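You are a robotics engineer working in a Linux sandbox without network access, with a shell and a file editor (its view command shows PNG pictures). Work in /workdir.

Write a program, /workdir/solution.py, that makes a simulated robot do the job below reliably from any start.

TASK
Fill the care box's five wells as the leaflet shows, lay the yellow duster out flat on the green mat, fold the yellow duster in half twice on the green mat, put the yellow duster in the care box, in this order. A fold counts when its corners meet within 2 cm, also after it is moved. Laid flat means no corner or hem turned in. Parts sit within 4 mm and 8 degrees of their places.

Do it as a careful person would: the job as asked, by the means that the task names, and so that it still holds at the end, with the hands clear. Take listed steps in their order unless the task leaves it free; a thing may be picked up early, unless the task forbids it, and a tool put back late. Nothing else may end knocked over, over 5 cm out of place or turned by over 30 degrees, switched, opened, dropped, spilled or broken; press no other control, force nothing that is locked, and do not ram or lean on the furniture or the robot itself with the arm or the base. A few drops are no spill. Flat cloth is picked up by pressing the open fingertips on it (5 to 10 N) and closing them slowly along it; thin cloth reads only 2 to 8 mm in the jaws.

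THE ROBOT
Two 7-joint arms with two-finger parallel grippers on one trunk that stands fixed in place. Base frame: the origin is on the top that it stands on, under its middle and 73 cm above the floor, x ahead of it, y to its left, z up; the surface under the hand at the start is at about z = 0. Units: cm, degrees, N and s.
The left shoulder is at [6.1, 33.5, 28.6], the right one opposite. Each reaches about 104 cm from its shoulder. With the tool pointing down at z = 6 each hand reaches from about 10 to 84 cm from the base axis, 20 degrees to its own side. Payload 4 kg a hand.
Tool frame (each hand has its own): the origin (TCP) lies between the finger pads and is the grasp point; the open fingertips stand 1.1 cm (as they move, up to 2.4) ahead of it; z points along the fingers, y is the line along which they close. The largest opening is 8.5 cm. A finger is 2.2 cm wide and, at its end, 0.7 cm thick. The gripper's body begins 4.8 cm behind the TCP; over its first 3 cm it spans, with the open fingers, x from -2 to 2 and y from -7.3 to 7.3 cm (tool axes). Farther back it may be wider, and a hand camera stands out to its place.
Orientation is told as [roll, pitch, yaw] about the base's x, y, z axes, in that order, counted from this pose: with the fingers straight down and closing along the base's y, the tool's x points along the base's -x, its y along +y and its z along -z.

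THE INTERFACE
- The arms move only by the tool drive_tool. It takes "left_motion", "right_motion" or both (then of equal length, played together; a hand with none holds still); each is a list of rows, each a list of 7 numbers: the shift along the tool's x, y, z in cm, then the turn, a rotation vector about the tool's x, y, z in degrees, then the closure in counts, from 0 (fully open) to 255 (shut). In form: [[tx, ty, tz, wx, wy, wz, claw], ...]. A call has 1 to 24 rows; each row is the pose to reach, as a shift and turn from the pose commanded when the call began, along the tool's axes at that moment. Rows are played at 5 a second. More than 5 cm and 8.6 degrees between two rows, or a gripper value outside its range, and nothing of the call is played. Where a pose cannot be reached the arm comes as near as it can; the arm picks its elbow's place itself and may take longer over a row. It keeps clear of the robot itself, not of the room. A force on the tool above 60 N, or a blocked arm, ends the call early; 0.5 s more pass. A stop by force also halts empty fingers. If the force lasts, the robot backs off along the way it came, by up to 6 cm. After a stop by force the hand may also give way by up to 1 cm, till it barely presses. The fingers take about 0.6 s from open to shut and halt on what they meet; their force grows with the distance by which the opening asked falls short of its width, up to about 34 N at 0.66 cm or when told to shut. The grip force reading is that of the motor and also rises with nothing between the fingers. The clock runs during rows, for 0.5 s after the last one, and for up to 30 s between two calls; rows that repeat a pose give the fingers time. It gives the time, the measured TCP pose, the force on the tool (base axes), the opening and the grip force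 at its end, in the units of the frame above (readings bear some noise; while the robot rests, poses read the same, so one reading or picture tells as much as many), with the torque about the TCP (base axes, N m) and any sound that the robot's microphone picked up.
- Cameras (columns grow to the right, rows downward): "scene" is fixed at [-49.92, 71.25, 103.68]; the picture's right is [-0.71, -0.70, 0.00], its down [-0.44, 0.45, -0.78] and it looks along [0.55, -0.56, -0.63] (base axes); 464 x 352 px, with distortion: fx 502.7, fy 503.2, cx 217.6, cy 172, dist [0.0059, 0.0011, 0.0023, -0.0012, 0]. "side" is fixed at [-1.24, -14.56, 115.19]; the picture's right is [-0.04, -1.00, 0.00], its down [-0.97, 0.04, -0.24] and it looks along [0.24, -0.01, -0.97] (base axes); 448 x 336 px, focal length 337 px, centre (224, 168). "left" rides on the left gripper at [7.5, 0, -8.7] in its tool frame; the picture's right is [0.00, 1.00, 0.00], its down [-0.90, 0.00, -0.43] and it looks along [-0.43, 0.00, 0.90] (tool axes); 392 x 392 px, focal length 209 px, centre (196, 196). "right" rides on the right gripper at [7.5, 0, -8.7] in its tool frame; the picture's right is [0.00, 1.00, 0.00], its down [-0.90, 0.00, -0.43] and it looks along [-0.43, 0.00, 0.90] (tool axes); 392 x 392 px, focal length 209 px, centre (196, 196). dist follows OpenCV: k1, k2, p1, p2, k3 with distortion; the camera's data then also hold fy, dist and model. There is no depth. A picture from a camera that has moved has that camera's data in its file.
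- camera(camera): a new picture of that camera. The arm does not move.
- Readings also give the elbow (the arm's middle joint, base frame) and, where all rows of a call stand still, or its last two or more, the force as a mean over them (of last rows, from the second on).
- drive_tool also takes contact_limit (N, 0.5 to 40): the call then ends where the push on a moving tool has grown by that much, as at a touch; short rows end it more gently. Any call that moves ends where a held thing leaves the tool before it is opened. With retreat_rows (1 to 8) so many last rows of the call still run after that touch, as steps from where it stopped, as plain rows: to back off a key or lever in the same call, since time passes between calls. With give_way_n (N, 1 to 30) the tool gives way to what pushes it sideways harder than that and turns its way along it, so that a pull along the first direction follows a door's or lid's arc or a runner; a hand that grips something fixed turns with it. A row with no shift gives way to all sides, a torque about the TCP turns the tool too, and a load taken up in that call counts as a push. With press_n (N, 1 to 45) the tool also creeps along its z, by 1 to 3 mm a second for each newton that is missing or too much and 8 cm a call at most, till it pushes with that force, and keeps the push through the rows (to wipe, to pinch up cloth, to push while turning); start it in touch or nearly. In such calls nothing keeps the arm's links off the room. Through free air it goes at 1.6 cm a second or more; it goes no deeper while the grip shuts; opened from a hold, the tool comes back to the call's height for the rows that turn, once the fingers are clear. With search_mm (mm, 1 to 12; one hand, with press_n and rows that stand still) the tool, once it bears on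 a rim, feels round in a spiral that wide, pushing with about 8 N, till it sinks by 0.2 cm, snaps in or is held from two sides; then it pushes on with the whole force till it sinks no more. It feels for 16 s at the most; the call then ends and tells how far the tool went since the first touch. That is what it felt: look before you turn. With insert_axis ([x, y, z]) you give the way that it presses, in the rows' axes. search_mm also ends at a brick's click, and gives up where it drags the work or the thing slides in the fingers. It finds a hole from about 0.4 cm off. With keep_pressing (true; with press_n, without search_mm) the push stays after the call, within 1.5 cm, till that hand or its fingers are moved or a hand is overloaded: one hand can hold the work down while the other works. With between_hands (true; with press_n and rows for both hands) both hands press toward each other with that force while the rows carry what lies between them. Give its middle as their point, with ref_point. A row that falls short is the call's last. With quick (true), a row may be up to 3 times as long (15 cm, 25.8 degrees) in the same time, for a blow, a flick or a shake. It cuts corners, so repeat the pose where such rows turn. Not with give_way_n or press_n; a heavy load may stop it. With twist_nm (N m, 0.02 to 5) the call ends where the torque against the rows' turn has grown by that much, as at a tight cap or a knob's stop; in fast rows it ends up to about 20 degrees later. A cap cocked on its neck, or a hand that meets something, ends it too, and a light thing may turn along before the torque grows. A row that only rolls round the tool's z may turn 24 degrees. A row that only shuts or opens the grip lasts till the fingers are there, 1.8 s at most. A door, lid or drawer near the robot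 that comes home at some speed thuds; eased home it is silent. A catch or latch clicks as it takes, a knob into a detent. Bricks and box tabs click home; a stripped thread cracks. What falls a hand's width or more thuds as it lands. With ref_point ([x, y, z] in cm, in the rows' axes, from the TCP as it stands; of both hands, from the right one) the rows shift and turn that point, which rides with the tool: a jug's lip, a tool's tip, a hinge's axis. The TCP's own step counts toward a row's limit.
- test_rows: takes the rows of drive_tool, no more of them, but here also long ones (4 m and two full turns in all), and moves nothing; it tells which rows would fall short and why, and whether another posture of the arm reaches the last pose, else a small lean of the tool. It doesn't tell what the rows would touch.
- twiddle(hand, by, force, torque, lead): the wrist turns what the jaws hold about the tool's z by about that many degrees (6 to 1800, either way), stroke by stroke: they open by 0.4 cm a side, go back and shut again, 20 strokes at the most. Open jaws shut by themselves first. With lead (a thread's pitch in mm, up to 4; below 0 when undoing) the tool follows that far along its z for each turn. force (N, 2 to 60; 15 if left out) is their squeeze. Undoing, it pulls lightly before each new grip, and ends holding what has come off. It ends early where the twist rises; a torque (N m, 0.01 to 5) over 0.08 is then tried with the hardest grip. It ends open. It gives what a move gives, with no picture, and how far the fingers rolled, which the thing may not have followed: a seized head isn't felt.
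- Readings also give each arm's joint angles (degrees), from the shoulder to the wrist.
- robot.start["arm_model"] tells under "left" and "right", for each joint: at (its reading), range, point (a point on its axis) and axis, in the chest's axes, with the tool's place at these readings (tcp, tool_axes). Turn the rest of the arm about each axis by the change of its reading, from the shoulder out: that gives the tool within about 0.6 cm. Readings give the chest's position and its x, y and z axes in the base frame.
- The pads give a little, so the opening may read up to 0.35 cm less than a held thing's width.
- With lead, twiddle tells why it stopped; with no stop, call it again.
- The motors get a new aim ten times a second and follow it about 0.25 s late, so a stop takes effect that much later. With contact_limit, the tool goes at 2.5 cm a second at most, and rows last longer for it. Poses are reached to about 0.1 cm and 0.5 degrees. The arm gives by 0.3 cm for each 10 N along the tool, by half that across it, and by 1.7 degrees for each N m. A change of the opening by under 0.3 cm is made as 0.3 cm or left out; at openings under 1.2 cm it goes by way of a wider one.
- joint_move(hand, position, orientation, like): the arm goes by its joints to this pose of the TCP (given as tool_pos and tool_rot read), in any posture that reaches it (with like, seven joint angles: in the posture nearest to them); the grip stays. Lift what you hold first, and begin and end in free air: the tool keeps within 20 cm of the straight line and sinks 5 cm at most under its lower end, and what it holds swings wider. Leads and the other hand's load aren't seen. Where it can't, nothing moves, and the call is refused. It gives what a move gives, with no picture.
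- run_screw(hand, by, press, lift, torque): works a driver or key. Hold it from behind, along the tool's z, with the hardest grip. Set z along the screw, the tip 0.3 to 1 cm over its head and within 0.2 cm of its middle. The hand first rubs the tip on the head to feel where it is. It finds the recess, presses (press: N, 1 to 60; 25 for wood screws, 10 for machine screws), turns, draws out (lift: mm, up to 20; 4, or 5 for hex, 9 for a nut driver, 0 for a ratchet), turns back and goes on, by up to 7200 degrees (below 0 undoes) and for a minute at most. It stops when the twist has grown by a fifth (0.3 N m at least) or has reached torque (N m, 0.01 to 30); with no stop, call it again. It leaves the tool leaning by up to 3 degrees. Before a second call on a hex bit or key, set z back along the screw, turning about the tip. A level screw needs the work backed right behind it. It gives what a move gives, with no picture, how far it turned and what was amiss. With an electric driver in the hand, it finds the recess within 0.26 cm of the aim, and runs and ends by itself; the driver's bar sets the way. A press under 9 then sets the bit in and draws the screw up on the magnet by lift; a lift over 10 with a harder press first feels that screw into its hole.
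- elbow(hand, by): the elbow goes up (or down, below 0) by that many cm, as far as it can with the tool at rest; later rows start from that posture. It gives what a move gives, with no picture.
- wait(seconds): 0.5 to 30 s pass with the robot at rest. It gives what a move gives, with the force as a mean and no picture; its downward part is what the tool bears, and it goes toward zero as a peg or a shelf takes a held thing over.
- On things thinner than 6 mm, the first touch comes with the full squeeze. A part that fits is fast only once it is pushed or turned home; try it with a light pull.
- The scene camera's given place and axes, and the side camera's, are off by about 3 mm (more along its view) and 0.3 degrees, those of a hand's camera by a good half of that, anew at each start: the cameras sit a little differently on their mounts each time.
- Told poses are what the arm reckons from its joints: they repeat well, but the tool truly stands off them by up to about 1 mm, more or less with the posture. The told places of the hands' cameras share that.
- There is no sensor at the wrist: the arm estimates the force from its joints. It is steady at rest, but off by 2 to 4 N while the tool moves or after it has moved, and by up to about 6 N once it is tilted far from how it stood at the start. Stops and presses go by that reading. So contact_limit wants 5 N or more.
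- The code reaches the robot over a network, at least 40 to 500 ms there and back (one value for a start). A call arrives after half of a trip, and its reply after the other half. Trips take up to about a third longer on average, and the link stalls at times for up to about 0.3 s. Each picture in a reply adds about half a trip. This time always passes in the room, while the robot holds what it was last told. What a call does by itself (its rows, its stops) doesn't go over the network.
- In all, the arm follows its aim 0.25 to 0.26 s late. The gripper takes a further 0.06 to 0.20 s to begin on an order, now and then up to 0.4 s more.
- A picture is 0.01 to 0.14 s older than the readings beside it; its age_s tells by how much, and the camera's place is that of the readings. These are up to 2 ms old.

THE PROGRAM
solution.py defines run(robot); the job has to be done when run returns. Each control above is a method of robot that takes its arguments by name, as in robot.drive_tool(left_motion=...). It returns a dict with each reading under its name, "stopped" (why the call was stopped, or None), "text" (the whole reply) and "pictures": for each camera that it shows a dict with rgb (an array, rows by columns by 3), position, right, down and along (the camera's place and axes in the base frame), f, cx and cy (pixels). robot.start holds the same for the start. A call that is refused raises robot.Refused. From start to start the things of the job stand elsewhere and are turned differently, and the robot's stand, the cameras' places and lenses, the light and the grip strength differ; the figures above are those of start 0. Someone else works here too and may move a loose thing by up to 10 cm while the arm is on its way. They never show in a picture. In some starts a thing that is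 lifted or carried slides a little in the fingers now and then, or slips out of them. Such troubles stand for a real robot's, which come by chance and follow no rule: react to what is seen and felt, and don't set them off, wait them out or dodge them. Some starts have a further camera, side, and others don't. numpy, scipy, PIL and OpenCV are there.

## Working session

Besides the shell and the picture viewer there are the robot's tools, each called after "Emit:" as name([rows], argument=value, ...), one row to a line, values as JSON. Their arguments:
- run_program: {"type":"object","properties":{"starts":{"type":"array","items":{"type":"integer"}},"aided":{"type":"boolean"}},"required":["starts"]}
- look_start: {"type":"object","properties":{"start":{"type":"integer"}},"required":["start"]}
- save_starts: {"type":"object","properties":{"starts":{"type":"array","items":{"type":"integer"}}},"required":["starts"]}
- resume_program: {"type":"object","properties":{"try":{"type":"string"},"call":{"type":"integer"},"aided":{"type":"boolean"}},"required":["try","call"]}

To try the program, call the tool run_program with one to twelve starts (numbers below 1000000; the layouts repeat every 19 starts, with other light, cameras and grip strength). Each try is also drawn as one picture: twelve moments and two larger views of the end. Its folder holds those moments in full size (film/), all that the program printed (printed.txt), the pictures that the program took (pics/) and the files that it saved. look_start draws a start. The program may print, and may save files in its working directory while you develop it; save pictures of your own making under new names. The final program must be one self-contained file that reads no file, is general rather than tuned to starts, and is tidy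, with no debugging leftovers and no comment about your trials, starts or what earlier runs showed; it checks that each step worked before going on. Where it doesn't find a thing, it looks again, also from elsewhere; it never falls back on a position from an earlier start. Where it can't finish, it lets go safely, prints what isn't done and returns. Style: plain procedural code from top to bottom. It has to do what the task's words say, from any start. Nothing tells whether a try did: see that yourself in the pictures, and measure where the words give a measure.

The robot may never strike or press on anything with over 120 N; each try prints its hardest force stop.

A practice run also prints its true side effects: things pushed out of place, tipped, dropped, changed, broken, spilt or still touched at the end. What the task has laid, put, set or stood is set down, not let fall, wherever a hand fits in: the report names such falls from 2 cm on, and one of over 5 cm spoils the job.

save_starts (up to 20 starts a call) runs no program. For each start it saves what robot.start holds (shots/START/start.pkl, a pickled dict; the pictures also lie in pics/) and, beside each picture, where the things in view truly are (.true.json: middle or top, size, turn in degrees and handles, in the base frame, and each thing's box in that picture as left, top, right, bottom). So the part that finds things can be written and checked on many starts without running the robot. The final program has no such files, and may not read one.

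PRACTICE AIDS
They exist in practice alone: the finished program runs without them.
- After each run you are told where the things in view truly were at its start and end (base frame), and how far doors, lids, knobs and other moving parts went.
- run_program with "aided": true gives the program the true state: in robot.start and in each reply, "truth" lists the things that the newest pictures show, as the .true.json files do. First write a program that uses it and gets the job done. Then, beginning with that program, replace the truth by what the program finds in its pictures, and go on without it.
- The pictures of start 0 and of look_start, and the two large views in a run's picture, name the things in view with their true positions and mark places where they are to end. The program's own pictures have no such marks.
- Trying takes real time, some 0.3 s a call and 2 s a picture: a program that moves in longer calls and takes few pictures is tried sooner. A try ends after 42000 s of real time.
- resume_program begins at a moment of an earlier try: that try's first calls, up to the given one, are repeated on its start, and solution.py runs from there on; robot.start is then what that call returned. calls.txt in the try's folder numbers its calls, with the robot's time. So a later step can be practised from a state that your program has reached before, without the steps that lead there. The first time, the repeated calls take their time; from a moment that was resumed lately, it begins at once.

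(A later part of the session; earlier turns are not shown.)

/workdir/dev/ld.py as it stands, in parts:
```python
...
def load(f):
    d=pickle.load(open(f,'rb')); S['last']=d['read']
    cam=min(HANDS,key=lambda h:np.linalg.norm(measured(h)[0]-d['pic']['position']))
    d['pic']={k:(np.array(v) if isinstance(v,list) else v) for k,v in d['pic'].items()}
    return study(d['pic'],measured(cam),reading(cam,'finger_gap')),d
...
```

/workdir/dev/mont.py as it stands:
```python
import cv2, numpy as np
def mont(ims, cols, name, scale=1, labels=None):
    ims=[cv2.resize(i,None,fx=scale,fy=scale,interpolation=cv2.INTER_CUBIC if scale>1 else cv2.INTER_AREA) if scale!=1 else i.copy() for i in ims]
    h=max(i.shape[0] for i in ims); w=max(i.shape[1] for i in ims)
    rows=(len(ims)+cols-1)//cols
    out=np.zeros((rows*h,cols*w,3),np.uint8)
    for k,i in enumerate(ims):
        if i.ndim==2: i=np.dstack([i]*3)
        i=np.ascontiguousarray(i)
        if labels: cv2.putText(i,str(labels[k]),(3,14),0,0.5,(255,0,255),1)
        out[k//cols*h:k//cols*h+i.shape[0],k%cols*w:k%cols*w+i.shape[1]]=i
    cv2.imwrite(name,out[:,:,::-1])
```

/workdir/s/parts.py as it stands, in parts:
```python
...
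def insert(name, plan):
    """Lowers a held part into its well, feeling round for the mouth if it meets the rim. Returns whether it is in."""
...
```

```bash
cd /workdir; for s in 107 108 114 115 119 120 121; do echo "== $s"; awk '/RESULT fold1/{f=1} f' runs/066_start$s/log.txt | cut -c1-200 | head -n 24; done; cat dev/t31.py
```

```text
== 107
[298.0|2790|129] RESULT fold1 [0.5, 0.9, 31.2, 31.5, 31.6, 31.9]
[298.0|2790|129] GRIPS [50.93 31.71  0.67] [38.16 31.19  1.58] cost 0 spin -1 (1, -9) (-179, -20)
[320.4|2968|137] pinched [0.53] [0.53] gap 4.4 F 6
[322.4|2997|139] arch duster [[40.0, 44.0, 0.3], [39.8, 19.7, 0.3], [39.8, 19.6, 0.6], [39.7, 43.6, 0.9]] 7.9 0.39
[331.7|3146|142] GAPS [0.53, 0.4] ahead 0.8
[331.7|3150|143] ridge duster [[39.4, 42.1, 0.3], [39.6, 20.5, 0.3], [39.6, 20.4, 0.5], [39.1, 41.5, 0.9]] 7.9 0.36
[335.6|3215|144] hang duster [[37.9, 55.4, 4.0], [37.2, 53.8, 4.4], [33.5, 50.1, 6.6], [36.2, 58.8, 6.9]] 18.8 0.1
[338.6|3271|145] laid duster [[33.4, 35.7, 0.5], [34.1, 35.7, 0.4], [33.1, 34.2, 0.4], [33.5, 34.9, 0.9]] 6.1 0.22
[338.6|3271|145] GAPS [0.53, 0.4]
[350.5|3330|152] fold2 duster [[33.4, 35.9, 0.5], [34.0, 35.8, 0.4], [33.1, 34.3, 0.5], [33.4, 35.2, 1.0]] 2.2 0.26
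[350.5|3330|152] area 253 sides, cuts [16.1 16.4 16.3 15. ] [0.7 0.7 0.3 0.1]
[350.5|3330|152] RESULT fold2 [0.6, 0.9, 1.0, 1.1, 1.6, 1.8]
[350.5|3330|152] FAILED time
== 108
[216.9|1978|102] RESULT fold1 [0.4, 0.7, 30.9, 31.1, 31.1, 31.3]
[216.9|1978|102] GRIPS [49.35 16.15  0.67] [36.78 15.4   1.58] cost 0 spin -2 (2, -9) (-178, -20)
[232.8|2123|110] pinched [0.32] [0.32] gap 4.4 F 6
[234.6|2170|112] arch duster [[37.8, 3.0, 0.5], [37.5, 3.3, 0.5], [38.5, 26.5, 1.1], [38.7, 26.7, 1.0]] 8.1 0.39
[239.1|2271|115] GAPS [0.32, 0.44] ahead -0.2
[239.1|2274|116] ridge duster [[37.7, 3.8, 0.6], [37.3, 4.7, 0.5], [38.0, 24.5, 1.0], [38.2, 24.7, 1.0]] 8.1 0.35
[242.8|2354|117] hang duster [[29.5, 41.4, 3.8], [30.6, 38.9, 4.3], [31.3, 42.4, 8.0], [31.5, 41.5, 6.6]] 19.1 0.1
[247.3|2420|118] laid duster [[29.8, 21.9, 0.4], [30.1, 20.6, 0.5], [29.7, 18.2, 1.3], [29.8, 18.5, 1.3]] 6.7 0.22
[247.3|2420|118] GAPS [0.32, 0.44]
[254.0|2450|123] TEST right hand would fall short: row 9, 10 (row 9: the arm would meet the robot's body; short by 1.1 cm and 25.0 degrees; another posture of the arm reaches the last pose)
[254.0|2450|124] TEST right hand would fall short: row 8, 9, 10 (row 8: the arm would meet the robot's body; short by 2.1 cm and 12.0 degrees; another posture of the arm reaches the last pose)
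[254.0|2451|125] TEST right hand would fall short: row 9, 10 (row 9: joint 6, 7 at its end (1 is at the shoulder); short by 3.0 cm and 15.0 degrees; another posture of the arm reaches the last pose)
[254.0|2452|126] TEST right hand would fall short: row 8, 9, 10 (row 8: the arm would meet the robot's body; short by 6.9 cm and 20.0 degrees; another posture of the arm reaches the last pose)
[254.0|2453|127] TEST right hand would fall short: row 9, 10 (row 9: joint 7 at its end (1 is at the shoulder); short by 6.1 cm and 15.0 degrees; another posture of the arm reaches the last pose)
[268.9|2485|133] fold2 duster [[29.9, 22.2, 0.4], [30.1, 20.9, 0.5], [29.6, 18.5, 1.5], [29.7, 18.8, 1.6]] 2.8 0.27
[268.9|2485|133] area 264 sides, cuts [16.8 15.1 17.9 15.8] [0.7 1.2 0.3 0.3]
[268.9|2485|133] RESULT fold2 [0.3, 1.3, 2.4, 2.6, 3.6, 3.9]
[268.9|2485|133] GRIPS [41.37  8.55  0.35] cost 2 spin -8 (8, 0)
[268.9|2489|134] TEST left hand would fall short: row 11, 12, 13, 14, 15, 16, 17, 18, 19 (row 11: the arm would meet the other arm; short by 4.9 cm and 0.0 degrees; no clear posture reaches the last p
[268.9|2489|134] GRIPS [36.65  7.74  0.35] cost 2 spin -13 (13, 0)
[268.9|2493|135] TEST left hand would fall short: row 8, 9, 10, 11, 12, 13, 14, 15, 16, 17, 18, 19 (row 8: the arm would meet the other arm; short by 1.1 cm and 0.0 degrees; no clear posture reaches t
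[268.9|2493|135] GRIPS [41.37  8.55  0.35] cost 26 spin -8 (-37, 0)
[268.9|2495|136] TEST left hand would fall short: row 11, 12, 13, 14, 15, 16, 17, 18, 19 (row 11: the arm would meet the other arm; short by 4.9 cm and 0.0 degrees; another posture of the arm reaches 
[268.9|2495|136] GRIPS [36.65  7.74  0.35] cost 26 spin -13 (-32, 0)
== 114
[231.6|2346|111] RESULT fold1 [0.4, 0.8, 31.6, 31.7, 31.7, 31.8]
[231.6|2346|111] GRIPS [50.82  6.17  0.67] [37.93  5.79  1.58] cost 0 spin -1 (1, -9) (-179, -20)
[248.0|2421|119] pinched [0.2] [0.2] gap 4.4 F 6
[256.2|2492|123] pinched [0.32] [0.32] gap 4.7 F 8
[257.9|2510|125] arch duster [[41.9, -7.7, 0.3], [42.3, -7.6, 0.5], [43.8, 18.3, 1.3], [44.0, 18.4, 1.3]] 8.8 0.38
[275.7|2713|128] GAPS [0.32, 0.49] ahead 2.6
[275.7|2715|129] ridge duster [[40.8, -5.4, 0.5], [40.6, -3.5, 0.4], [43.5, 16.9, 0.9], [44.2, 17.6, 1.4]] 8.8 0.34
[278.6|2767|130] hang duster [[35.0, 25.5, 3.9], [36.5, 23.6, 6.6], [36.8, 32.5, 5.5], [40.8, 29.3, 0.7]] 18.2 0.09
[281.6|2822|131] laid duster [[34.9, 11.6, 0.3], [37.0, 9.6, 0.4], [36.8, 11.0, 0.7], [41.2, 14.6, 1.6]] 5.4 0.25
[281.6|2822|131] GAPS [0.32, 0.49]
[294.4|2875|138] fold2 duster [[35.1, 11.5, 0.3], [37.1, 9.6, 0.4], [37.0, 11.0, 0.7], [41.4, 14.6, 1.5]] 3.3 0.28
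[294.4|2875|138] area 273 sides, cuts [15.9 19.  17.4 15.5] [2.2 2.3 0.8 0.2]
[294.4|2875|138] ASKEW right [36.2, 4.64, 20.24] F [2.6, -0.5, 0.6] gap 8.51 gf 0.0 q [  98   71  111   95  111 -100 -176]
[305.4|2904|140] RESULT fold2 [1.4, 2.0, 2.8, 5.7, 6.7, 7.1]
[305.4|2904|140] FAILED time
== 115
[273.9|2381|139] RESULT fold1 [0.4, 0.8, 31.6, 31.6, 31.8, 31.8]
[273.9|2381|139] GRIPS [50.97 10.94  0.67] [38.3  10.71  1.58] cost 0 spin 0 (0, -9) (180, -20)
[293.2|2500|147] pinched [0.52] [0.52] gap 4.4 F 6
[295.0|2516|149] arch duster [[40.3, -1.9, 0.9], [39.7, 23.1, 1.1], [39.6, 23.4, 0.4], [40.5, -2.0, 0.9]] 7.8 0.4
[309.0|2650|152] GAPS [0.52, 0.52] ahead 0.6
[309.0|2652|153] ridge duster [[39.6, -0.3, 0.9], [39.1, 21.3, 1.1], [39.0, 21.6, 0.4], [39.8, -0.5, 0.8]] 7.8 0.36
[311.8|2691|154] hang duster [[35.7, 35.0, 4.0], [35.6, 39.2, 6.7], [34.6, 38.2, 5.3], [34.8, 35.5, 4.9]] 18.5 0.08
[315.8|2756|155] laid duster [[34.1, 14.9, 0.3], [33.8, 15.1, 1.1], [33.5, 15.7, 0.5], [34.5, 15.9, 0.3]] 5.9 0.23
[315.8|2756|155] GAPS [0.49, 0.52]
[331.2|2828|162] fold2 duster [[34.1, 15.2, 0.4], [33.8, 15.5, 1.5], [33.5, 16.1, 0.8], [34.5, 16.2, 0.4]] 1.9 0.27
[331.2|2828|162] area 258 sides, cuts [16.  16.2 16.4 15.6] [0.8 0.2 0.4 0.1]
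[331.2|2828|162] RESULT fold2 [1.0, 1.1, 1.1, 1.2, 1.2, 1.5]
[331.2|2828|162] GRIPS [43.4   2.14  0.85] cost 0 spin 0 (11, 0)
[338.8|2903|167] pinched [0.56] [0.52] gap 3.1 F 8
[338.8|2903|167] taken duster [[34.0, 15.4, 0.3], [33.7, 15.7, 1.5], [33.4, 16.3, 0.8], [34.3, 16.4, 0.4]] 4.3 0.24
[342.4|2950|169] carried duster [[36.5, -16.0, 1.0], [36.7, -15.4, 2.1], [36.3, -15.1, 1.4], [36.9, -15.1, 1.0]] 3.9 0.24
[346.5|2978|174] stow duster [[36.4, -16.0, 1.0], [36.7, -15.4, 2.1], [36.3, -15.1, 1.4], [36.9, -15.1, 1.0]] 2.4 0.26
[346.5|2978|174] area 261 sides, cuts [16.2 16.  16.4 16. ] [0.4 0.2 0.4 0.2]
[346.5|2978|174] RESULT stow [0.7, 0.9, 1.0, 1.0, 1.2, 1.3]
[346.5|2978|174] DONE
== 119
[318.4|2821|157] RESULT fold1 [0.7, 1.2, 30.8, 31.2, 31.7, 32.1]
[318.4|2821|157] GRIPS [50.76 31.26  0.67] [37.86 30.96  1.58] cost 0 spin -0 (0, -9) (-180, -20)
[341.5|3001|165] pinched [0.47] [0.47] gap 4.4 F 6
[343.3|3026|167] arch duster [[40.4, 18.7, 0.7], [39.4, 43.0, 0.5], [39.7, 43.9, 0.3], [40.5, 19.0, 0.3]] 8.0 0.4
[356.8|3224|170] GAPS [0.47, 1.19] ahead 1.0
[364.2|3328|176] GAPS [0.47, 1.33] ahead 1.4
[371.3|3421|182] GAPS [0.47, 0.43] ahead 1.6
[371.3|3423|183] ridge duster [[41.1, 22.0, 0.7], [39.3, 37.0, 1.2], [39.4, 38.7, 0.8], [41.4, 22.2, 0.3]] 11.0 0.28
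[374.9|3475|184] hang duster [[34.6, 52.9, 7.1], [36.8, 55.4, 8.2], [36.8, 55.9, 6.5], [37.1, 53.5, 6.6]] 20.0 0.11
[378.0|3526|185] laid duster [[33.1, 31.0, 0.5], [34.3, 31.8, 0.6], [34.3, 33.6, 0.5], [38.9, 33.3, 2.1]] 7.9 0.2
[378.0|3526|185] GAPS [0.47, 0.43]
[383.8|3575|190] TEST right hand would fall short: row 8, 9, 10 (row 8: joint 7 at its end (1 is at the shoulder); short by 0.7 cm and 16.0 degrees; another posture of the arm reaches the last pose)
[383.8|3576|191] TEST right hand would fall short: row 7, 8, 9, 10 (row 7: the arm would meet the robot's body; short by 0.5 cm and 4.0 degrees; another posture of the arm reaches the last pose)
[383.8|3577|192] TEST right hand would fall short: row 8, 9, 10 (row 8: joint 7 at its end (1 is at the shoulder); short by 4.1 cm and 23.0 degrees; another posture of the arm reaches the last pose)
[383.8|3578|193] TEST right hand would fall short: row 5, 7, 8, 9, 10 (row 5: the arm would meet the robot's body; short by 1.3 cm and 14.0 degrees; another posture of the arm reaches the last pose)
[383.8|3580|194] TEST right hand would fall short: row 5, 6, 7, 8, 9, 10 (row 5: joint 4 at its end (1 is at the shoulder); short by 2.0 cm and 19.0 degrees; another posture of the arm reaches the las
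[398.4|3620|200] fold2 duster [[32.8, 31.7, 0.5], [33.5, 32.6, 0.6], [34.0, 34.1, 0.5], [38.8, 33.3, 2.2]] 3.4 0.26
[398.4|3620|200] area 251 sides, cuts [16.7 15.3 16.2 16.3] [1.7 1.1 1.2 0.4]
[398.4|3620|200] RESULT fold2 [1.1, 1.6, 2.7, 5.2, 5.6, 6.4]
[398.4|3620|200] FAILED time
== 120
[312.1|2758|125] RESULT fold1 [0.9, 1.6, 30.9, 31.2, 31.3, 31.6]
[312.1|2758|125] GRIPS [50.7  11.11  0.67] [37.9  10.95  1.58] cost 0 spin 0 (0, -9) (180, -20)
[330.4|2890|133] pinched [0.32] [0.28] gap 4.4 F 6
[344.5|3017|137] pinched [0.32] [0.32] gap 4.7 F 8
[346.9|3050|139] arch duster [[42.7, 23.4, 2.6], [41.7, -1.5, 0.5], [42.0, -2.1, 0.4], [43.1, 23.4, 1.2]] 9.6 0.34
[360.9|3281|142] GAPS [0.32, 0.84] ahead 2.7
[374.7|3466|148] GAPS [0.32, 0.4] ahead 3.6
[374.7|3473|149] ridge duster [[42.7, 19.8, 2.3], [41.6, 2.5, 0.5], [41.9, 1.0, 0.4], [43.0, 19.6, 0.9]] 11.1 0.26
[378.5|3525|150] hang duster [[34.4, 35.9, 8.2], [38.0, 30.4, 7.1], [36.6, 35.5, 4.9], [37.0, 36.0, 8.8]] 19.5 0.1
[381.5|3580|151] laid duster [[33.6, 13.7, 0.6], [39.5, 12.3, 0.4], [36.9, 16.7, 0.3], [38.2, 13.6, 0.5]] 6.8 0.2
[381.5|3580|151] GAPS [0.32, 0.4]
[401.0|3699|158] fold2 duster [[33.4, 14.3, 0.8], [39.5, 12.4, 0.5], [36.9, 16.9, 0.3], [38.0, 13.6, 0.5]] 3.9 0.26
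[401.0|3699|158] area 243 sides, cuts [16.  16.9 16.2 13.8] [1.1 2.  0.3 0.3]
[401.0|3699|158] RESULT fold2 [1.9, 3.5, 4.4, 4.7, 5.2, 6.4]
[401.0|3699|158] FAILED time
== 121
[304.2|2925|133] RESULT fold1 [0.6, 1.0, 31.0, 31.2, 31.5, 31.7]
[304.2|2925|133] GRIPS [50.77 11.26  0.67] [38.09 10.86  1.58] cost 0 spin -1 (1, -9) (-179, -20)
[324.8|3100|141] pinched [0.5] [0.32] gap 4.4 F 6
[326.7|3126|143] arch duster [[40.1, -1.6, 0.3], [40.3, 23.8, 1.2], [40.1, 24.5, 0.4], [40.5, -1.6, 0.3]] 8.0 0.39
[335.5|3248|146] GAPS [0.32, 0.79] ahead 0.5
[352.0|3431|152] GAPS [0.32, 0.79] ahead 1.0
[368.5|3642|158] GAPS [0.32, 0.43] ahead 1.2
[368.5|3645|159] ridge duster [[40.6, 1.9, 0.3], [39.8, 17.9, 1.2], [39.5, 18.6, 0.4], [41.0, 1.7, 0.3]] 11.0 0.28
[371.6|3705|160] hang duster [[35.8, 33.9, 7.2], [37.2, 38.2, 9.3], [35.4, 36.2, 7.4], [36.3, 34.7, 6.5]] 19.6 0.14
[374.4|3754|161] laid duster [[36.3, 13.5, 0.3], [34.0, 10.7, 1.6], [33.4, 12.2, 0.3], [36.8, 14.1, 0.6]] 7.3 0.19
[374.4|3754|161] GAPS [0.32, 0.43]
[387.4|3807|168] fold2 duster [[34.8, 13.8, 0.5], [32.4, 11.9, 0.8], [31.9, 12.9, 0.4], [35.4, 14.3, 0.9]] 2.7 0.25
[387.4|3807|168] area 240 sides, cuts [16.2 14.6 15.8 15.8] [0.7 0.1 0.9 0.3]
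[387.4|3807|168] RESULT fold2 [0.9, 1.2, 3.0, 3.1, 3.8, 3.8]
[387.4|3807|168] FAILED time
import sys,glob,pickle,cv2; sys.path.insert(0,'dev')
from mont import mont
fs=[f for d in sys.argv[1].split('+') for f in sorted(glob.glob('runs/'+d+'*/p[0-9]*.pkl')) if any(t in f.split('/')[-1] for t in sys.argv[2].split(','))]
x0,y0,x1,y1=map(int,sys.argv[5].split(','))
mont([cv2.resize(pickle.load(open(f,'rb'))['pic']['rgb'][y0:y1,x0:x1].copy(),None,fx=float(sys.argv[4]),fy=float(sys.argv[4]),interpolation=cv2.INTER_CUBIC) for f in fs],int(sys.argv[3]),'v/a.png',1,labels=[f.split('start')[1][:2]+' '+f.split('/')[-1][:-4] for f in fs])
```

```bash
cd /workdir; python3 - <<'E'
import sys,glob,pickle,cv2; sys.path.insert(0,'dev')
from mont import mont
ims=[];lab=[]
for tag in ('down_l','ridge_l','arch','ridge_r'):
  for s in (107,115,119,108,114,120,121):
    fs=sorted(glob.glob('runs/066_start%d/p*_%s.pkl'%(s,tag)))
    f=fs[0]
    ims.append(cv2.resize(pickle.load(open(f,'rb'))['pic']['rgb'],None,fx=0.72,fy=0.72,interpolation=cv2.INTER_AREA)); lab.append('%d %s'%(s,tag))
mont(ims,7,'v/a.png',1,labels=lab)
E
```

```text
(no output)
```

View /workdir/v/a.png

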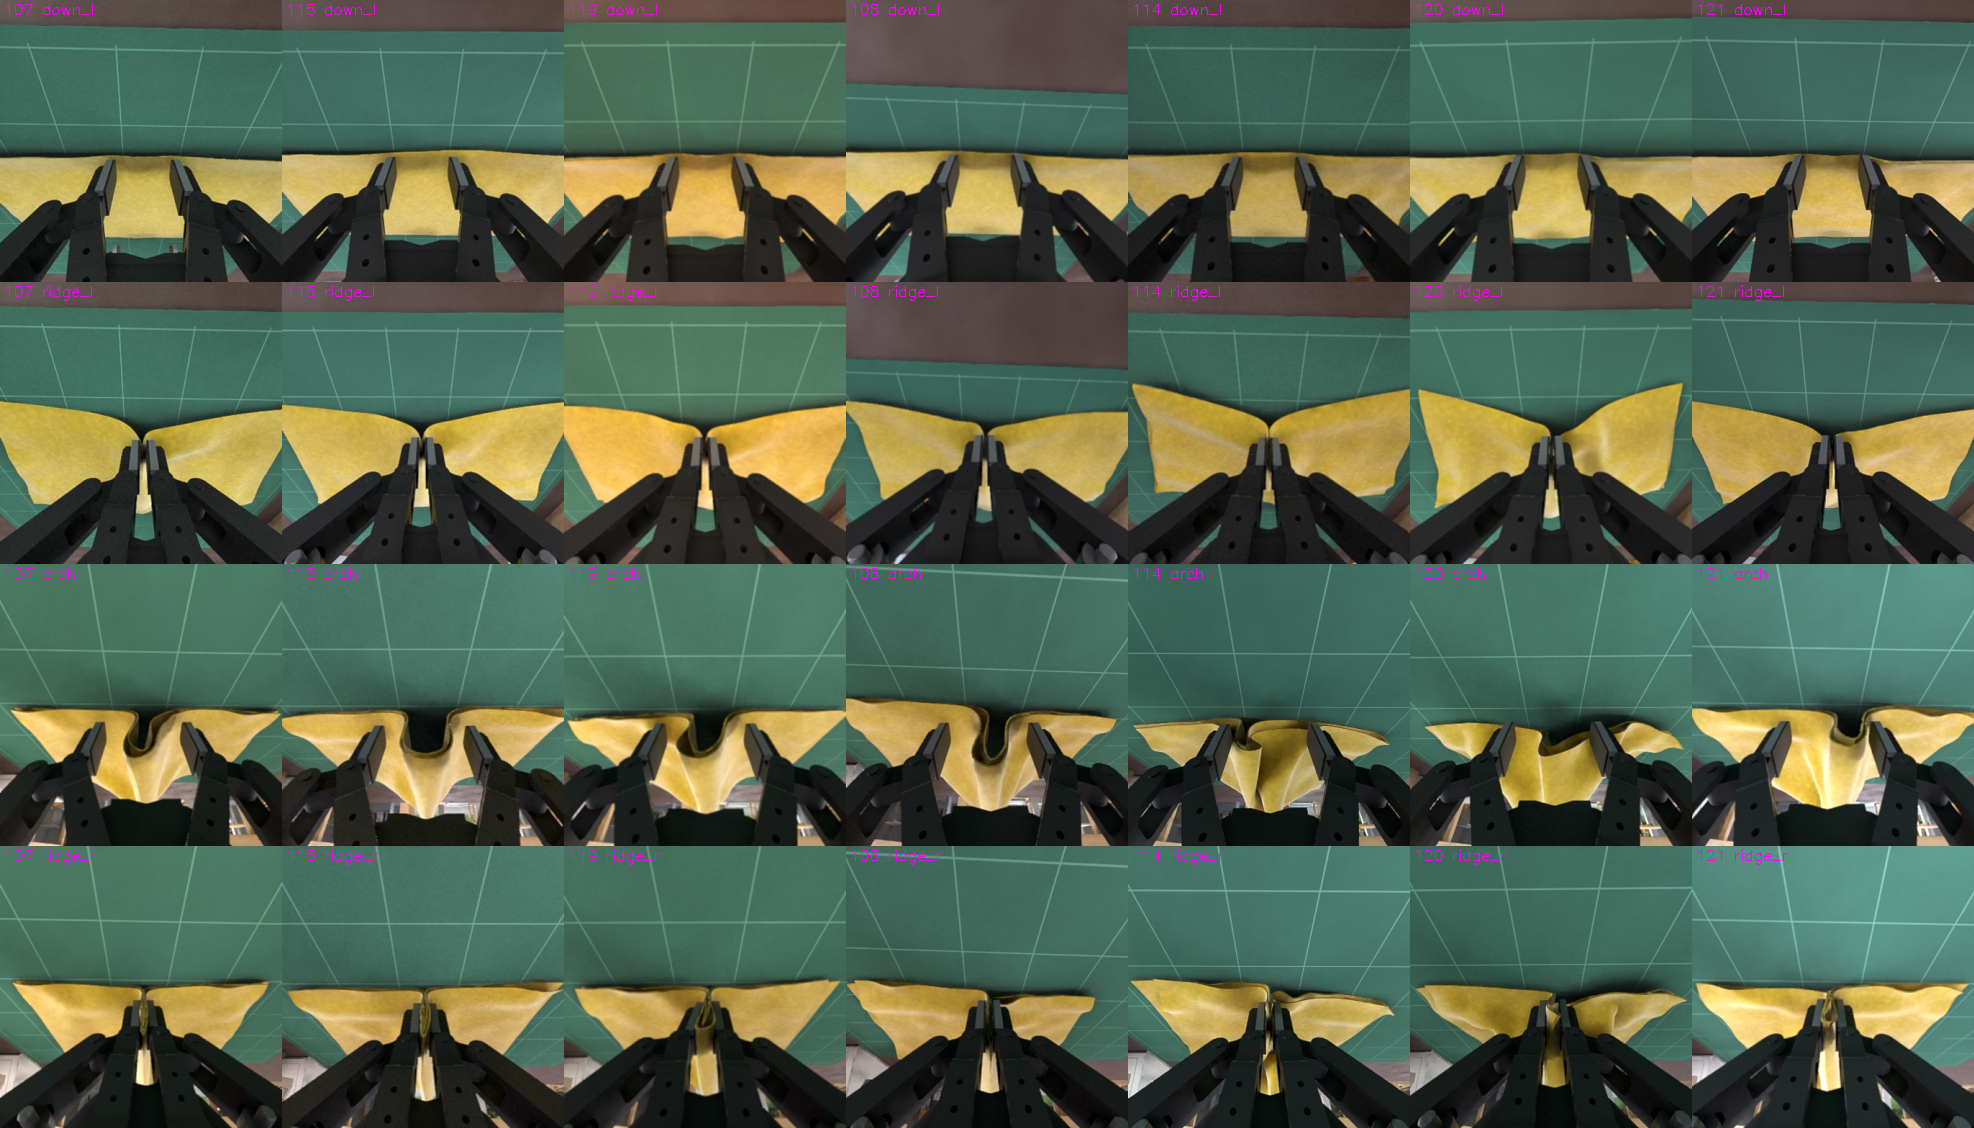

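```bash
cd /workdir; for r in runs/0[2-6][0-9]_*; do [ -f $r/log.txt ] || continue; awk -v R=$(basename $r) '/RESULT fold1|fold1 duster/{f=1} /RESULT flat|LAY span/{f=0} f&&/pinched|GAPS|RESULT fold2/{sub(/^\[[^]]*\] /,""); printf "%s; ", $0; n++} END{if(n) print " <<" R}' $r/log.txt | sed 's/RESULT fold2 \[[^]]*, \([0-9.]*\)\]/=> \1/g' | cut -c1-260; done | head -n 90; sed -n 1,60p s/x14.py
```

```text
=> 31.7;  <<025_start10
pinched [0.39, 0.21] [0.21, 0.21] gap 3.0 F 18; pinched [0.45] [0.27] gap 3.3 F 20; pinched [0.6] [0.33] gap 3.6 F 20; pinched [0.48] [0.45] gap 3.3 F 20; => 2.4; pinched [0.87] [0.21] gap 4.6 F 14;  <<025_start14
pinched [0.47, 0.52] [0.39, 0.36] gap 3.0 F 18; => 2.1; pinched [0.75] [0.36] gap 4.6 F 14;  <<026_start1
=> 31.1;  <<026_start13
pinched [0.56, 0.84] [0.24, 0.36] gap 3.8 F 25; => 3.4; pinched [1.08] [0.36] gap 4.6 F 14;  <<026_start17
=> 31.7;  <<026_start2
=> 32.0;  <<026_start3
=> 31.8;  <<026_start4
=> 32.1;  <<026_start5
=> 32.4;  <<026_start6
=> 33.1;  <<026_start7
=> 31.4;  <<026_start8
=> 31.8;  <<026_start9
pinched [0.18, 0.44] [0.18, 0.22] gap 3.0 F 18; pinched [0.22] [0.22] gap 3.0 F 23; pinched [0.48] [0.22] gap 3.0 F 28; => 17.3; pinched [0.18] [0.18] gap 3.6 F 7; pinched [0.48, 0.22] [0.48, 0.22] gap 3.0 F 18; pinched [0.44] [0.22] gap 3.0 F 23; pinched [0.2
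pinched [0.44, 0.48] [0.4, 0.48] gap 3.0 F 18; => 2.0; pinched [1.08] [0.99] gap 4.6 F 14;  <<032_start20
pinched [0.49, 0.36] [0.43, 0.23] gap 3.0 F 18; pinched [0.2] [0.2] gap 3.0 F 23; pinched [0.23] [0.23] gap 3.0 F 28; => 9.7; pinched [0.13] [0.13] gap 3.6 F 7; pinched [0.59] [0.59] gap 3.9 F 9; pinched [0.52, 0.59] [0.2, 0.59] gap 3.0 F 18; => 2.2; pinched [
pinched [0.26, 0.64] [0.26, 0.26] gap 3.0 F 18; pinched [0.35] [0.32] gap 3.0 F 23; => 19.2; pinched [0.45] [0.29] gap 3.6 F 7; pinched [0.48, 0.48] [0.29, 0.45] gap 3.0 F 18; => 2.0; pinched [0.67] [0.61] gap 4.6 F 14;  <<032_start22
pinched [0.2, 0.2] [0.2, 0.15] gap 3.0 F 18; pinched [0.85] [0.85] gap 3.0 F 23; => 18.3; pinched [0.6] [0.28] gap 3.6 F 7; pinched [0.45, 0.4] [0.45, 0.25] gap 3.0 F 18; pinched [0.25] [0.25] gap 3.0 F 23; pinched [0.25] [0.25] gap 3.0 F 28; => 8.0; pinched [
pinched [0.35, 0.4] [0.25, 0.2] gap 3.0 F 18; pinched [0.35] [0.25] gap 3.0 F 23; pinched [0.35] [0.25] gap 3.0 F 28; => 10.4; pinched [0.45] [0.35] gap 3.6 F 7; pinched [0.53, 0.28] [0.53, 0.28] gap 3.0 F 18; pinched [0.4] [0.4] gap 3.0 F 23; => 1.8; pinched 
pinched [0.4, 0.28] [0.35, 0.28] gap 3.0 F 18; pinched [0.25] [0.25] gap 3.0 F 23; pinched [0.25] [0.25] gap 3.0 F 28; => 13.1; pinched [0.88] [0.15] gap 3.6 F 7; pinched [0.53] [0.45] gap 3.9 F 9; pinched [0.4, 0.35] [0.4, 0.33] gap 3.0 F 18; => 3.0; pinched 
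pinched [0.44, 0.65] [0.44, 0.32] gap 3.0 F 18; => 1.8; pinched [0.61] [0.32] gap 4.6 F 14;  <<032_start26
pinched [0.16, 0.45] [0.16, 0.26] gap 3.0 F 18; pinched [0.26] [0.26] gap 3.0 F 23; pinched [0.26] [0.26] gap 3.0 F 28; => 24.4; pinched [0.58] [0.26] gap 3.6 F 7; pinched [0.26, 0.19] [0.19, 0.19] gap 3.0 F 18; pinched [0.51] [0.26] gap 3.0 F 23; pinched [0.2
pinched [0.24, 0.0] [0.24, 0.0] gap 3.6 F 6; => 29.8; pinched [0.72] [0.2] gap 3.1 F 8;  <<039_start10
pinched [0.29] [0.29] gap 4.4 F 6; GAPS [0.29, 0.36]; GAPS [0.29, 0.29]; => 12.8;  <<044_start38
pinched [0.4] [0.4] gap 4.4 F 6; GAPS [0.4, 0.44]; GAPS [0.4, 0.44]; => 1.5; pinched [0.44] [0.4] gap 3.1 F 8;  <<044_start39
pinched [0.55] [0.53] gap 4.4 F 6; GAPS [0.53, 1.12]; GAPS [0.53, 1.12]; => 11.1;  <<044_start40
pinched [0.56] [0.56] gap 4.4 F 6; GAPS [0.56, 0.59]; GAPS [0.56, 0.53]; => 2.1; pinched [0.49] [0.45] gap 3.1 F 8;  <<044_start41
pinched [0.53] [0.53] gap 4.4 F 6; GAPS [0.53, 0.45]; GAPS [0.53, 0.45]; => 2.1; pinched [0.48] [0.39] gap 3.1 F 8;  <<044_start44
pinched [0.48] [0.45] gap 4.4 F 6; GAPS [0.45, 0.39]; GAPS [0.45, 0.39]; => 3.4; pinched [0.59] [0.2] gap 3.1 F 8;  <<044_start45
pinched [0.7] [0.26] gap 4.4 F 6; GAPS [0.26, 0.26]; GAPS [0.26, 0.26]; => 14.5;  <<044_start47
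pinched [0.48] [0.45] gap 4.4 F 6; GAPS [0.45, 0.48]; GAPS [0.45, 0.45]; => 2.0; pinched [0.45] [0.39] gap 3.1 F 8;  <<044_start48
pinched [0.51] [0.51] gap 4.4 F 6; GAPS [0.51, 0.51]; GAPS [0.51, 0.43]; => 5.2; pinched [0.59] [0.41] gap 3.1 F 8;  <<045_start57
pinched [0.6] [0.35] gap 4.4 F 6; GAPS [0.35, 0.65]; GAPS [0.35, 0.53]; => 1.9; pinched [0.68] [0.45] gap 3.1 F 8;  <<045_start58
pinched [0.52] [0.52] gap 4.4 F 6; GAPS [0.52, 0.48]; GAPS [0.52, 0.44]; => 2.3; pinched [0.72] [0.64] gap 3.6 F 7; pinched [0.4] [0.4] gap 4.4 F 6; GAPS [0.4, 0.48]; GAPS [0.4, 0.44]; => 3.0;  <<045_start59
pinched [0.56] [0.48] gap 4.4 F 6; GAPS [0.48, 0.41]; GAPS [0.48, 0.41]; => 2.7; pinched [0.56] [0.56] gap 3.6 F 7; pinched [0.15] [0.15] gap 4.4 F 6; pinched [0.28] [0.28] gap 4.7 F 8; pinched [0.32] [0.32] gap 5.0 F 8; pinched [0.32] [0.32] gap 5.3 F 8; GAPS
pinched [0.48] [0.44] gap 4.4 F 6; GAPS [0.44, 0.51]; GAPS [0.44, 0.41]; => 4.6; pinched [0.0] [0.0] gap 3.6 F 7; pinched [0.41] [0.24] gap 3.9 F 9; pinched [0.54] [0.37] gap 4.4 F 6; GAPS [0.37, 0.51]; GAPS [0.37, 0.48]; => 4.3; pinched [0.65] [0.44] gap 3.1 
pinched [0.56] [0.49] gap 4.4 F 6; GAPS [0.49, 0.24]; => 23.3; pinched [0.53] [0.21] gap 3.6 F 7;  <<045_start62
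pinched [0.68] [0.51] gap 4.4 F 6; GAPS [0.51, 0.47]; GAPS [0.51, 0.44]; => 2.8; pinched [0.47] [0.4] gap 3.1 F 8;  <<045_start63
pinched [0.33] [0.33] gap 4.4 F 6; => 27.6; pinched [0.75] [0.2] gap 3.6 F 7; pinched [0.4] [0.4] gap 4.4 F 6; GAPS [0.4, 0.45]; GAPS [0.4, 0.45]; => 1.8; pinched [0.65] [0.4] gap 3.1 F 8;  <<045_start64
pinched [0.56] [0.53] gap 4.4 F 6; GAPS [0.53, 0.81]; GAPS [0.53, 0.47]; GAPS [0.53, 0.43]; => 1.7; pinched [0.71] [0.4] gap 3.1 F 8; pinched [0.19] [0.19] gap 3.6 F 7; pinched [0.59] [0.4] gap 4.4 F 6; GAPS [0.4, 0.37]; GAPS [0.4, 0.37]; => 10.9; pinched [0.1
pinched [0.53] [0.53] gap 4.4 F 6; GAPS [0.53, 0.49]; GAPS [0.53, 0.45]; => 1.7; pinched [0.59] [0.45] gap 3.1 F 8;  <<045_start66
pinched [0.36] [0.36] gap 4.4 F 6; GAPS [0.36, 0.6]; GAPS [0.36, 0.47]; => 2.1; pinched [0.75] [0.6] gap 3.1 F 8;  <<045_start67
pinched [0.31] [0.31] gap 4.4 F 6; pinched [0.47] [0.47] gap 4.7 F 8; GAPS [0.47, 0.47]; GAPS [0.47, 0.47]; => 10.2; pinched [0.57] [0.52] gap 3.6 F 7; pinched [0.31] [0.31] gap 4.4 F 6; pinched [0.47] [0.47] gap 4.7 F 8; GAPS [0.47, 0.39]; GAPS [0.47, 0.39]; 
pinched [0.49] [0.49] gap 4.4 F 6; GAPS [0.49, 0.49]; GAPS [0.49, 0.49]; => 3.8; pinched [0.63] [0.49] gap 3.1 F 8; pinched [0.8] [0.53] gap 3.1 F 8; pinched [0.88] [0.38] gap 3.1 F 8;  <<046_start69
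pinched [0.56] [0.56] gap 4.4 F 6; GAPS [0.56, 0.59]; GAPS [0.56, 0.36]; => 2.5; pinched [0.63] [0.26] gap 3.1 F 8; pinched [0.33] [0.26] gap 3.1 F 8; pinched [0.33] [0.26] gap 3.1 F 8;  <<046_start70
pinched [0.49] [0.45] gap 4.4 F 6; GAPS [0.45, 0.45]; GAPS [0.45, 0.45]; => 1.5; pinched [0.49] [0.38] gap 3.1 F 8; pinched [0.63] [0.45] gap 3.1 F 8; pinched [0.63] [0.38] gap 3.1 F 8;  <<046_start71
pinched [0.65] [0.65] gap 4.4 F 6; GAPS [0.61, 0.47]; GAPS [0.61, 0.44]; => 1.4; pinched [0.61] [0.4] gap 3.1 F 8; pinched [0.72] [0.55] gap 3.1 F 8; pinched [0.68] [0.65] gap 3.1 F 8;  <<046_start72
pinched [0.53] [0.53] gap 4.4 F 6; GAPS [0.53, 0.49]; GAPS [0.53, 0.46]; => 2.5; pinched [0.87] [0.42] gap 3.1 F 8; pinched [0.61] [0.42] gap 3.1 F 8; pinched [0.68] [0.65] gap 3.1 F 8;  <<046_start73
pinched [0.55] [0.55] gap 4.4 F 6; GAPS [0.55, 0.48]; GAPS [0.55, 0.43]; => 2.7; pinched [0.65] [0.4] gap 3.1 F 8; pinched [0.68] [0.6] gap 3.1 F 8;  <<046_start74
pinched [0.0] [0.0] gap 4.4 F 6; pinched [0.24] [0.24] gap 4.7 F 8; pinched [0.33] [0.33] gap 5.0 F 8; pinched [0.69] [0.36] gap 5.3 F 8; GAPS [0.36, 0.33]; => 20.2;  <<046_start75
pinched [0.49] [0.49] gap 4.4 F 6; GAPS [0.49, 0.43]; GAPS [0.49, 0.43]; => 1.2; pinched [0.4] [0.36] gap 3.1 F 8; pinched [0.43] [0.4] gap 3.1 F 8; pinched [0.68] [0.59] gap 3.1 F 8;  <<046_start76
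pinched [0.54] [0.37] gap 4.4 F 6; GAPS [0.37, 0.88]; GAPS [0.37, 0.71]; GAPS [0.37, 0.54]; => 2.3; pinched [0.65] [0.31] gap 3.1 F 8; pinched [0.61] [0.31] gap 3.1 F 8;  <<046_start77
pinched [0.0] [0.0] gap 4.4 F 6; pinched [0.8] [0.24] gap 4.7 F 8; pinched [0.32] [0.32] gap 5.0 F 8; pinched [0.51] [0.32] gap 5.3 F 8; GAPS [0.32, 0.32]; => 16.7; pinched [0.16] [0.16] gap 3.1 F 8; pinched [0.48] [0.19] gap 3.1 F 8; pinched [0.19] [0.19] gap
pinched [0.31] [0.31] gap 4.4 F 6; pinched [0.55] [0.53] gap 4.7 F 8; GAPS [0.53, 1.15]; GAPS [0.53, 1.2]; GAPS [0.53, 0.43]; GAPS [0.53, 0.41]; => 2.5; pinched [0.79] [0.31] gap 3.1 F 8; pinched [0.36] [0.31] gap 3.1 F 8;  <<046_start79
pinched [0.32] [0.32] gap 4.4 F 6; pinched [0.48] [0.48] gap 4.7 F 8; GAPS [0.48, 0.64]; GAPS [0.48, 0.6]; => 1.8; pinched [0.64] [0.44] gap 3.1 F 8; pinched [0.6] [0.4] gap 3.1 F 8; pinched [0.64] [0.4] gap 3.1 F 8;  <<046_start80
pinched [0.47] [0.47] gap 4.4 F 6; GAPS [0.47, 0.36] [0.47, 0.36] [52.82 30.84  5.29] [43.96 30.83  2.94];  <<047_start81
pinched [0.27] [0.27] gap 4.4 F 6; pinched [0.59] [0.24] gap 4.4 F 6; pinched [0.65] [0.41] gap 4.4 F 6; GAPS [0.41, 0.43] [0.41, 0.43] [55.97 11.41  6.2 ] [45.37 11.55  2.93]; pinched [0.73] [0.59] gap 4.4 F 6; GAPS [0.35, 0.51] [0.35, 0.51] [50.96 12.48  5.8
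pinched [0.15] [0.15] gap 4.4 F 6; pinched [0.87] [0.19] gap 4.4 F 6; pinched [0.56] [0.53] gap 4.4 F 6; GAPS [0.28, 0.28] [0.28, 0.28] [53.44 24.61  4.3 ] [42.12 20.91  2.8 ];  <<047_start84
pinched [0.37] [0.37] gap 4.4 F 6; GAPS [0.37, 0.37] [0.37, 0.37] [51.36 25.79  5.34] [42.69 25.6   2.96];  <<047_start85
pinched [0.19] [0.19] gap 4.4 F 6; pinched [0.49] [0.46] gap 4.4 F 6; GAPS [0.46, 0.42] [0.46, 0.42] [54.62 30.8   5.37] [42.9  30.84  2.95]; pinched [0.53] [0.53] gap 4.4 F 6; GAPS [0.53, 0.72] [0.53, 0.72] [56.48 31.73  5.34] [44.77 31.27  2.93]; pinched [0.
pinched [0.65] [0.53] gap 4.4 F 6; GAPS [0.53, 0.36] [0.53, 0.36] [51.22 25.8   5.34] [42.37 25.82  2.99]; pinched [0.6] [0.41] gap 4.4 F 6; GAPS [0.41, 0.48] [0.41, 0.48] [49.03 25.65  5.25] [37.91 25.71  2.93]; pinched [0.6] [0.41] gap 4.4 F 6; GAPS [0.41, 0
pinched [0.51] [0.51] gap 4.4 F 6; GAPS [0.51, 1.89] [0.51, 0.4] [50.54 30.97  5.34] [39.44 30.75  3.02]; pinched [0.24] [0.24] gap 4.4 F 6; pinched [0.51] [0.51] gap 4.4 F 6; GAPS [0.51, 0.4] [0.51, 0.4] [55.25 31.94  5.58] [43.54 30.76  2.7 ];  <<047_start88
pinched [0.24] [0.24] gap 4.4 F 6;  <<047_start89
pinched [0.48] [0.48] gap 4.4 F 6; GAPS [0.48, 0.36] [0.48, 0.36] [53.   31.02  5.37] [43.87 31.1   2.95]; pinched [0.55] [0.48] gap 4.4 F 6; GAPS [0.48, 0.43] [0.48, 0.43] [52.94 30.78  5.35] [40.77 30.98  2.93]; => 1.6;  <<047_start90
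pinched [0.36] [0.32] gap 4.4 F 6;  <<047_start91
pinched [0.0] [0.0] gap 4.4 F 6; pinched [0.2] [0.2] gap 4.4 F 6; pinched [0.65] [0.24] gap 4.4 F 6; pinched [0.61] [0.61] gap 4.4 F 6; GAPS [0.61, 0.41] [0.61, 0.41] [55.65 18.06  5.31] [47.12 18.74  2.98]; pinched [0.82] [0.24] gap 4.4 F 6; pinched [0.68] [0
pinched [0.32] [0.32] gap 7.0 F 6; GAPS [0.32, 0.51]; GAPS [0.32, 0.48]; => 5.0;  <<051_start100
pinched [0.32] [0.32] gap 7.0 F 6; GAPS [0.32, 0.48]; GAPS [0.32, 0.44]; => 2.8; pinched [1.2] [1.12] gap 3.6 F 8; pinched [0.72] [0.2] gap 3.6 F 7;  <<051_start101
pinched [0.35] [0.35] gap 7.0 F 6; GAPS [0.35, 0.43]; GAPS [0.35, 0.43]; => 6.2; pinched [0.49] [0.16] gap 3.6 F 7; pinched [0.68] [0.49] gap 7.0 F 6; GAPS [0.49, 0.65]; GAPS [0.49, 0.49]; => 4.0; pinched [0.65] [0.43] gap 3.6 F 8;  <<051_start102
pinched [0.36] [0.36] gap 7.0 F 6; GAPS [0.36, 0.43]; GAPS [0.36, 0.43]; => 1.3; pinched [0.58] [0.22] gap 3.6 F 8; pinched [0.0] [0.0] gap 3.6 F 7; pinched [0.0] [0.0] gap 3.9 F 9; pinched [0.0] [0.0] gap 4.2 F 9; pinched [0.0] [0.0] gap 4.5 F 9; pinched [0.7
pinched [0.32] [0.32] gap 7.0 F 6; GAPS [0.32, 0.4]; GAPS [0.32, 0.4]; => 2.3; pinched [0.2] [0.2] gap 3.6 F 8; pinched [0.36] [0.2] gap 3.6 F 7; pinched [0.36] [0.36] gap 7.0 F 6; GAPS [0.36, 0.4]; GAPS [0.36, 0.4]; => 2.0; pinched [0.88] [0.36] gap 3.6 F 8; 
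pinched [0.51] [0.51] gap 7.0 F 6; GAPS [0.51, 0.48]; GAPS [0.51, 0.45]; => 1.7; pinched [0.51] [0.45] gap 3.6 F 8; pinched [0.83] [0.8] gap 3.6 F 7; pinched [0.7] [0.26] gap 7.0 F 6; GAPS [0.26, 0.64]; GAPS [0.26, 0.29]; => 13.3;  <<051_start93
pinched [0.4] [0.35] gap 7.0 F 6; GAPS [0.35, 1.09]; GAPS [0.35, 0.4]; GAPS [0.35, 0.4]; => 7.0; pinched [0.35] [0.24] gap 3.6 F 7;  <<051_start94
pinched [1.03] [0.97] gap 7.0 F 6; GAPS [0.97, 0.4]; GAPS [0.97, 0.4]; => 5.1; pinched [0.24] [0.24] gap 3.6 F 7; pinched [0.29] [0.29] gap 7.0 F 6; GAPS [0.29, 0.4]; GAPS [0.29, 0.4]; => 4.2;  <<051_start95
pinched [0.77] [0.56] gap 7.0 F 6; GAPS [0.56, 0.45]; GAPS [0.56, 0.45]; => 3.8; pinched [0.17] [0.17] gap 3.6 F 8; pinched [0.45] [0.38] gap 3.6 F 7;  <<051_start96
pinched [0.37] [0.37] gap 7.0 F 6; GAPS [0.37, 0.55]; GAPS [0.37, 0.55]; => 3.8; pinched [0.64] [0.37] gap 3.6 F 8; pinched [0.53] [0.44] gap 3.6 F 7; pinched [0.48] [0.44] gap 7.0 F 6; GAPS [0.44, 0.39]; GAPS [0.44, 0.39]; => 4.0; pinched [0.64] [0.21] gap 3.
pinched [0.36] [0.36] gap 7.0 F 6; GAPS [0.36, 0.4]; GAPS [0.36, 0.4]; => 2.1; pinched [0.44] [0.4] gap 3.6 F 8; pinched [0.6] [0.48] gap 3.6 F 7;  <<051_start98
pinched [0.28] [0.28] gap 7.0 F 6; GAPS [0.28, 0.36]; GAPS [0.28, 0.32]; => 4.1; pinched [0.68] [0.28] gap 3.6 F 8; pinched [0.0] [0.0] gap 3.6 F 7; pinched [0.04] [0.0] gap 3.9 F 9; pinched [0.0] [0.0] gap 4.2 F 9; pinched [0.0] [0.0] gap 4.5 F 9; pinched [0.
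pinched [0.07] [0.05] gap 4.4 F 6; pinched [0.35] [0.33] gap 4.7 F 8; pinched [0.45] [0.33] gap 5.0 F 8; pinched [0.6] [0.28] gap 5.3 F 8; GAPS [0.28, 0.33] ahead 2.0; GAPS [0.28, 0.35] ahead 2.8; GAPS [0.28, 0.4] ahead 3.6; GAPS [0.28, 0.4]; => 6.4;  <<056_st
pinched [0.32] [0.32] gap 4.4 F 6; pinched [0.32] [0.32] gap 4.7 F 8; pinched [0.32] [0.32] gap 5.0 F 8; pinched [0.32] [0.32] gap 5.3 F 8; GAPS [0.32, 0.36] ahead 3.8; GAPS [0.32, 0.61] ahead 4.0; GAPS [0.32, 0.57]; => 2.3; pinched [1.05] [0.36] gap 3.1 F 8; 
pinched [0.67] [0.35] gap 4.4 F 6; GAPS [0.35, 0.61] ahead 0.6; GAPS [0.35, 0.61]; => 1.6; pinched [0.77] [0.45] gap 3.1 F 8;  <<056_start109
pinched [0.22] [0.22] gap 4.4 F 6; pinched [0.55] [0.37] gap 4.7 F 8; GAPS [0.37, 0.41] ahead 1.9; GAPS [0.37, 0.41]; => 1.0; pinched [0.81] [0.41] gap 3.1 F 8;  <<056_start110
pinched [0.47] [0.47] gap 4.4 F 6; GAPS [0.47, 0.47] ahead 0.1; GAPS [0.47, 0.44]; => 1.3; pinched [0.81] [0.39] gap 3.1 F 8;  <<056_start113
pinched [0.49] [0.43] gap 4.4 F 6; GAPS [0.43, 1.15] ahead 0.2; GAPS [0.43, 1.08] ahead 0.2; GAPS [0.43, 1.08] ahead 0.2; => 24.8;  <<056_start115
pinched [0.53] [0.47] gap 4.4 F 6; GAPS [0.47, 0.47] ahead 0.1; GAPS [0.47, 0.47]; => 3.7; pinched [0.75] [0.6] gap 3.1 F 8;  <<056_start116
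pinched [0.93] [0.33] gap 4.4 F 6; GAPS [0.33, 0.47] ahead 1.0; GAPS [0.33, 0.47]; => 1.6;  <<061_start116
pinched [0.53] [0.53] gap 4.4 F 6; GAPS [0.53, 0.4] ahead 0.8; GAPS [0.53, 0.4]; => 1.8;  <<066_start107
pinched [0.32] [0.32] gap 4.4 F 6; GAPS [0.32, 0.44] ahead -0.2; GAPS [0.32, 0.44]; => 3.9;  <<066_start108
pinched [0.2] [0.2] gap 4.4 F 6; pinched [0.32] [0.32] gap 4.7 F 8; GAPS [0.32, 0.49] ahead 2.6; GAPS [0.32, 0.49]; => 7.1;  <<066_start114
pinched [0.52] [0.52] gap 4.4 F 6; GAPS [0.52, 0.52] ahead 0.6; GAPS [0.49, 0.52]; => 1.5; pinched [0.56] [0.52] gap 3.1 F 8;  <<066_start115


def layers(tag):
    C = np.array(true('yellow duster')['own_corners'])[S['order']]
    d = max(np.linalg.norm(a - b) for a in C for b in C)
    if d > 12:
        log('%-6s L3-L4' % tag, C[1] - C[0], 'L2-L1', C[2] - C[3], 'z', C[:, 2], 'L3', C[1, :2], 'L2', C[2, :2])
    else:
        m = C - C.mean(axis=0)
        log('%-6s y' % tag, m[:, 1], 'x', m[:, 0], 'z', C[:, 2], 'MAX %.1f' % d, 'D %.2f' % ((m[1, 1] + m[2, 1]) if C[:, 2].max() < 3.5 else -(m[1, 2] + m[2, 2])))


def du(tag=''):
    if tag in ('hang', 'laid', 'ridge', 'taken', 'carried'): layers(tag)


def open_side(pic, place, yaw):
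    steps = np.arange(-4, 3, 0.05)
    places = at(place, 0.3) + steps[:, None, None] * way(yaw) + np.array([-4, -1.5, 1.5, 4])[:, None] * way(yaw + 90)
    cloth = sample(yellow(pic['rgb'].astype(np.float32)) * pic['open'], project(pic, places)) > 0.5
    log('EDGE', steps[cloth.argmax(axis=0)])
    return place + np.median(steps[cloth.argmax(axis=0)[cloth.any(axis=0)]] if cloth.any() else 0) * way(yaw)


def trial(outline, slide=1.5, bite=4.4, force=7, rub=4, lean=-20, into=0.45, inset=1.25, asides=(0.8, 0.4), fold=True):
    far_left, near_left, near_right, far_right = corners(outline)
    far, near = (far_left + far_right) / 2, (near_left + near_right) / 2
    yaw = heading(far - near)
    back = way(yaw)
    far, near = far + asides[0] * way(yaw + 90), near + asides[1] * way(yaw + 90)
    axes = {'left': downward(yaw, -9), 'right': downward(yaw + 180, lean)}
    poses = {'left': at_tips(at(far - 4.5 * back, 0.45), axes['left']), 'right': at_tips(at(near + 2.3 * back, 0.45), axes['right'])}
    plan = dict(crease_plan(far - back, near + 1.5 * back, yaw), poses=poses)
    assert reach_down(plan, bite)
    layers('before'); picture('right', 'before')
    play({hand: [(S['aim'][hand][0] + f * slide * back, S['aim'][hand][1], claw(bite)) for f in (0, 0, 0, 0.25, 0.5, 0.75, 1, 1, 1)] for hand in HANDS}, press_n=rub)
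    layers('slid'); shows(HANDS)
    left = at(far + (slide / 2 - inset) * back, 0.5)
    move({hand: [(measured(hand)[0] + 1.2 * UP, axes[hand]), at_tips(at(tip, 1.5), axes[hand])] for hand, tip in (('left', left), ('right', near + 1.9 * back))}, step=1.2, hold=2)
    layers('off')
    hem = open_side(picture('right', 'hem'), near, yaw); picture('left', 'crease')
    right = at(hem + (into + 1.1 * np.cos(np.radians(lean))) * back, 0.35)
    move({hand: [at_tips(tip + 0.3 * UP, axes[hand])] for hand, tip in (('left', left), ('right', right))}, step=0.6, hold=1)
    pinch(HANDS, bite, force)
    picture('right', 'ridge_r'); picture('left', 'ridge_l')
    if fold:
        lay_crease(crease_plan(left, right, yaw), 90)
        log('GAPS', [reading(h, 'finger_gap') for h in HANDS]); picture('right', 'laid_r')
        release(HANDS, 4)
        layers('free')
    else:
        layers('ridge')


STATES = {87: ([34.5, 28.5], [2, 3, 0, 1]), 102: ([39.5, 18.5], [1, 2, 3, 0])}


def run(robot):
    begin(robot)
    mat, order = STATES[STATE]
```

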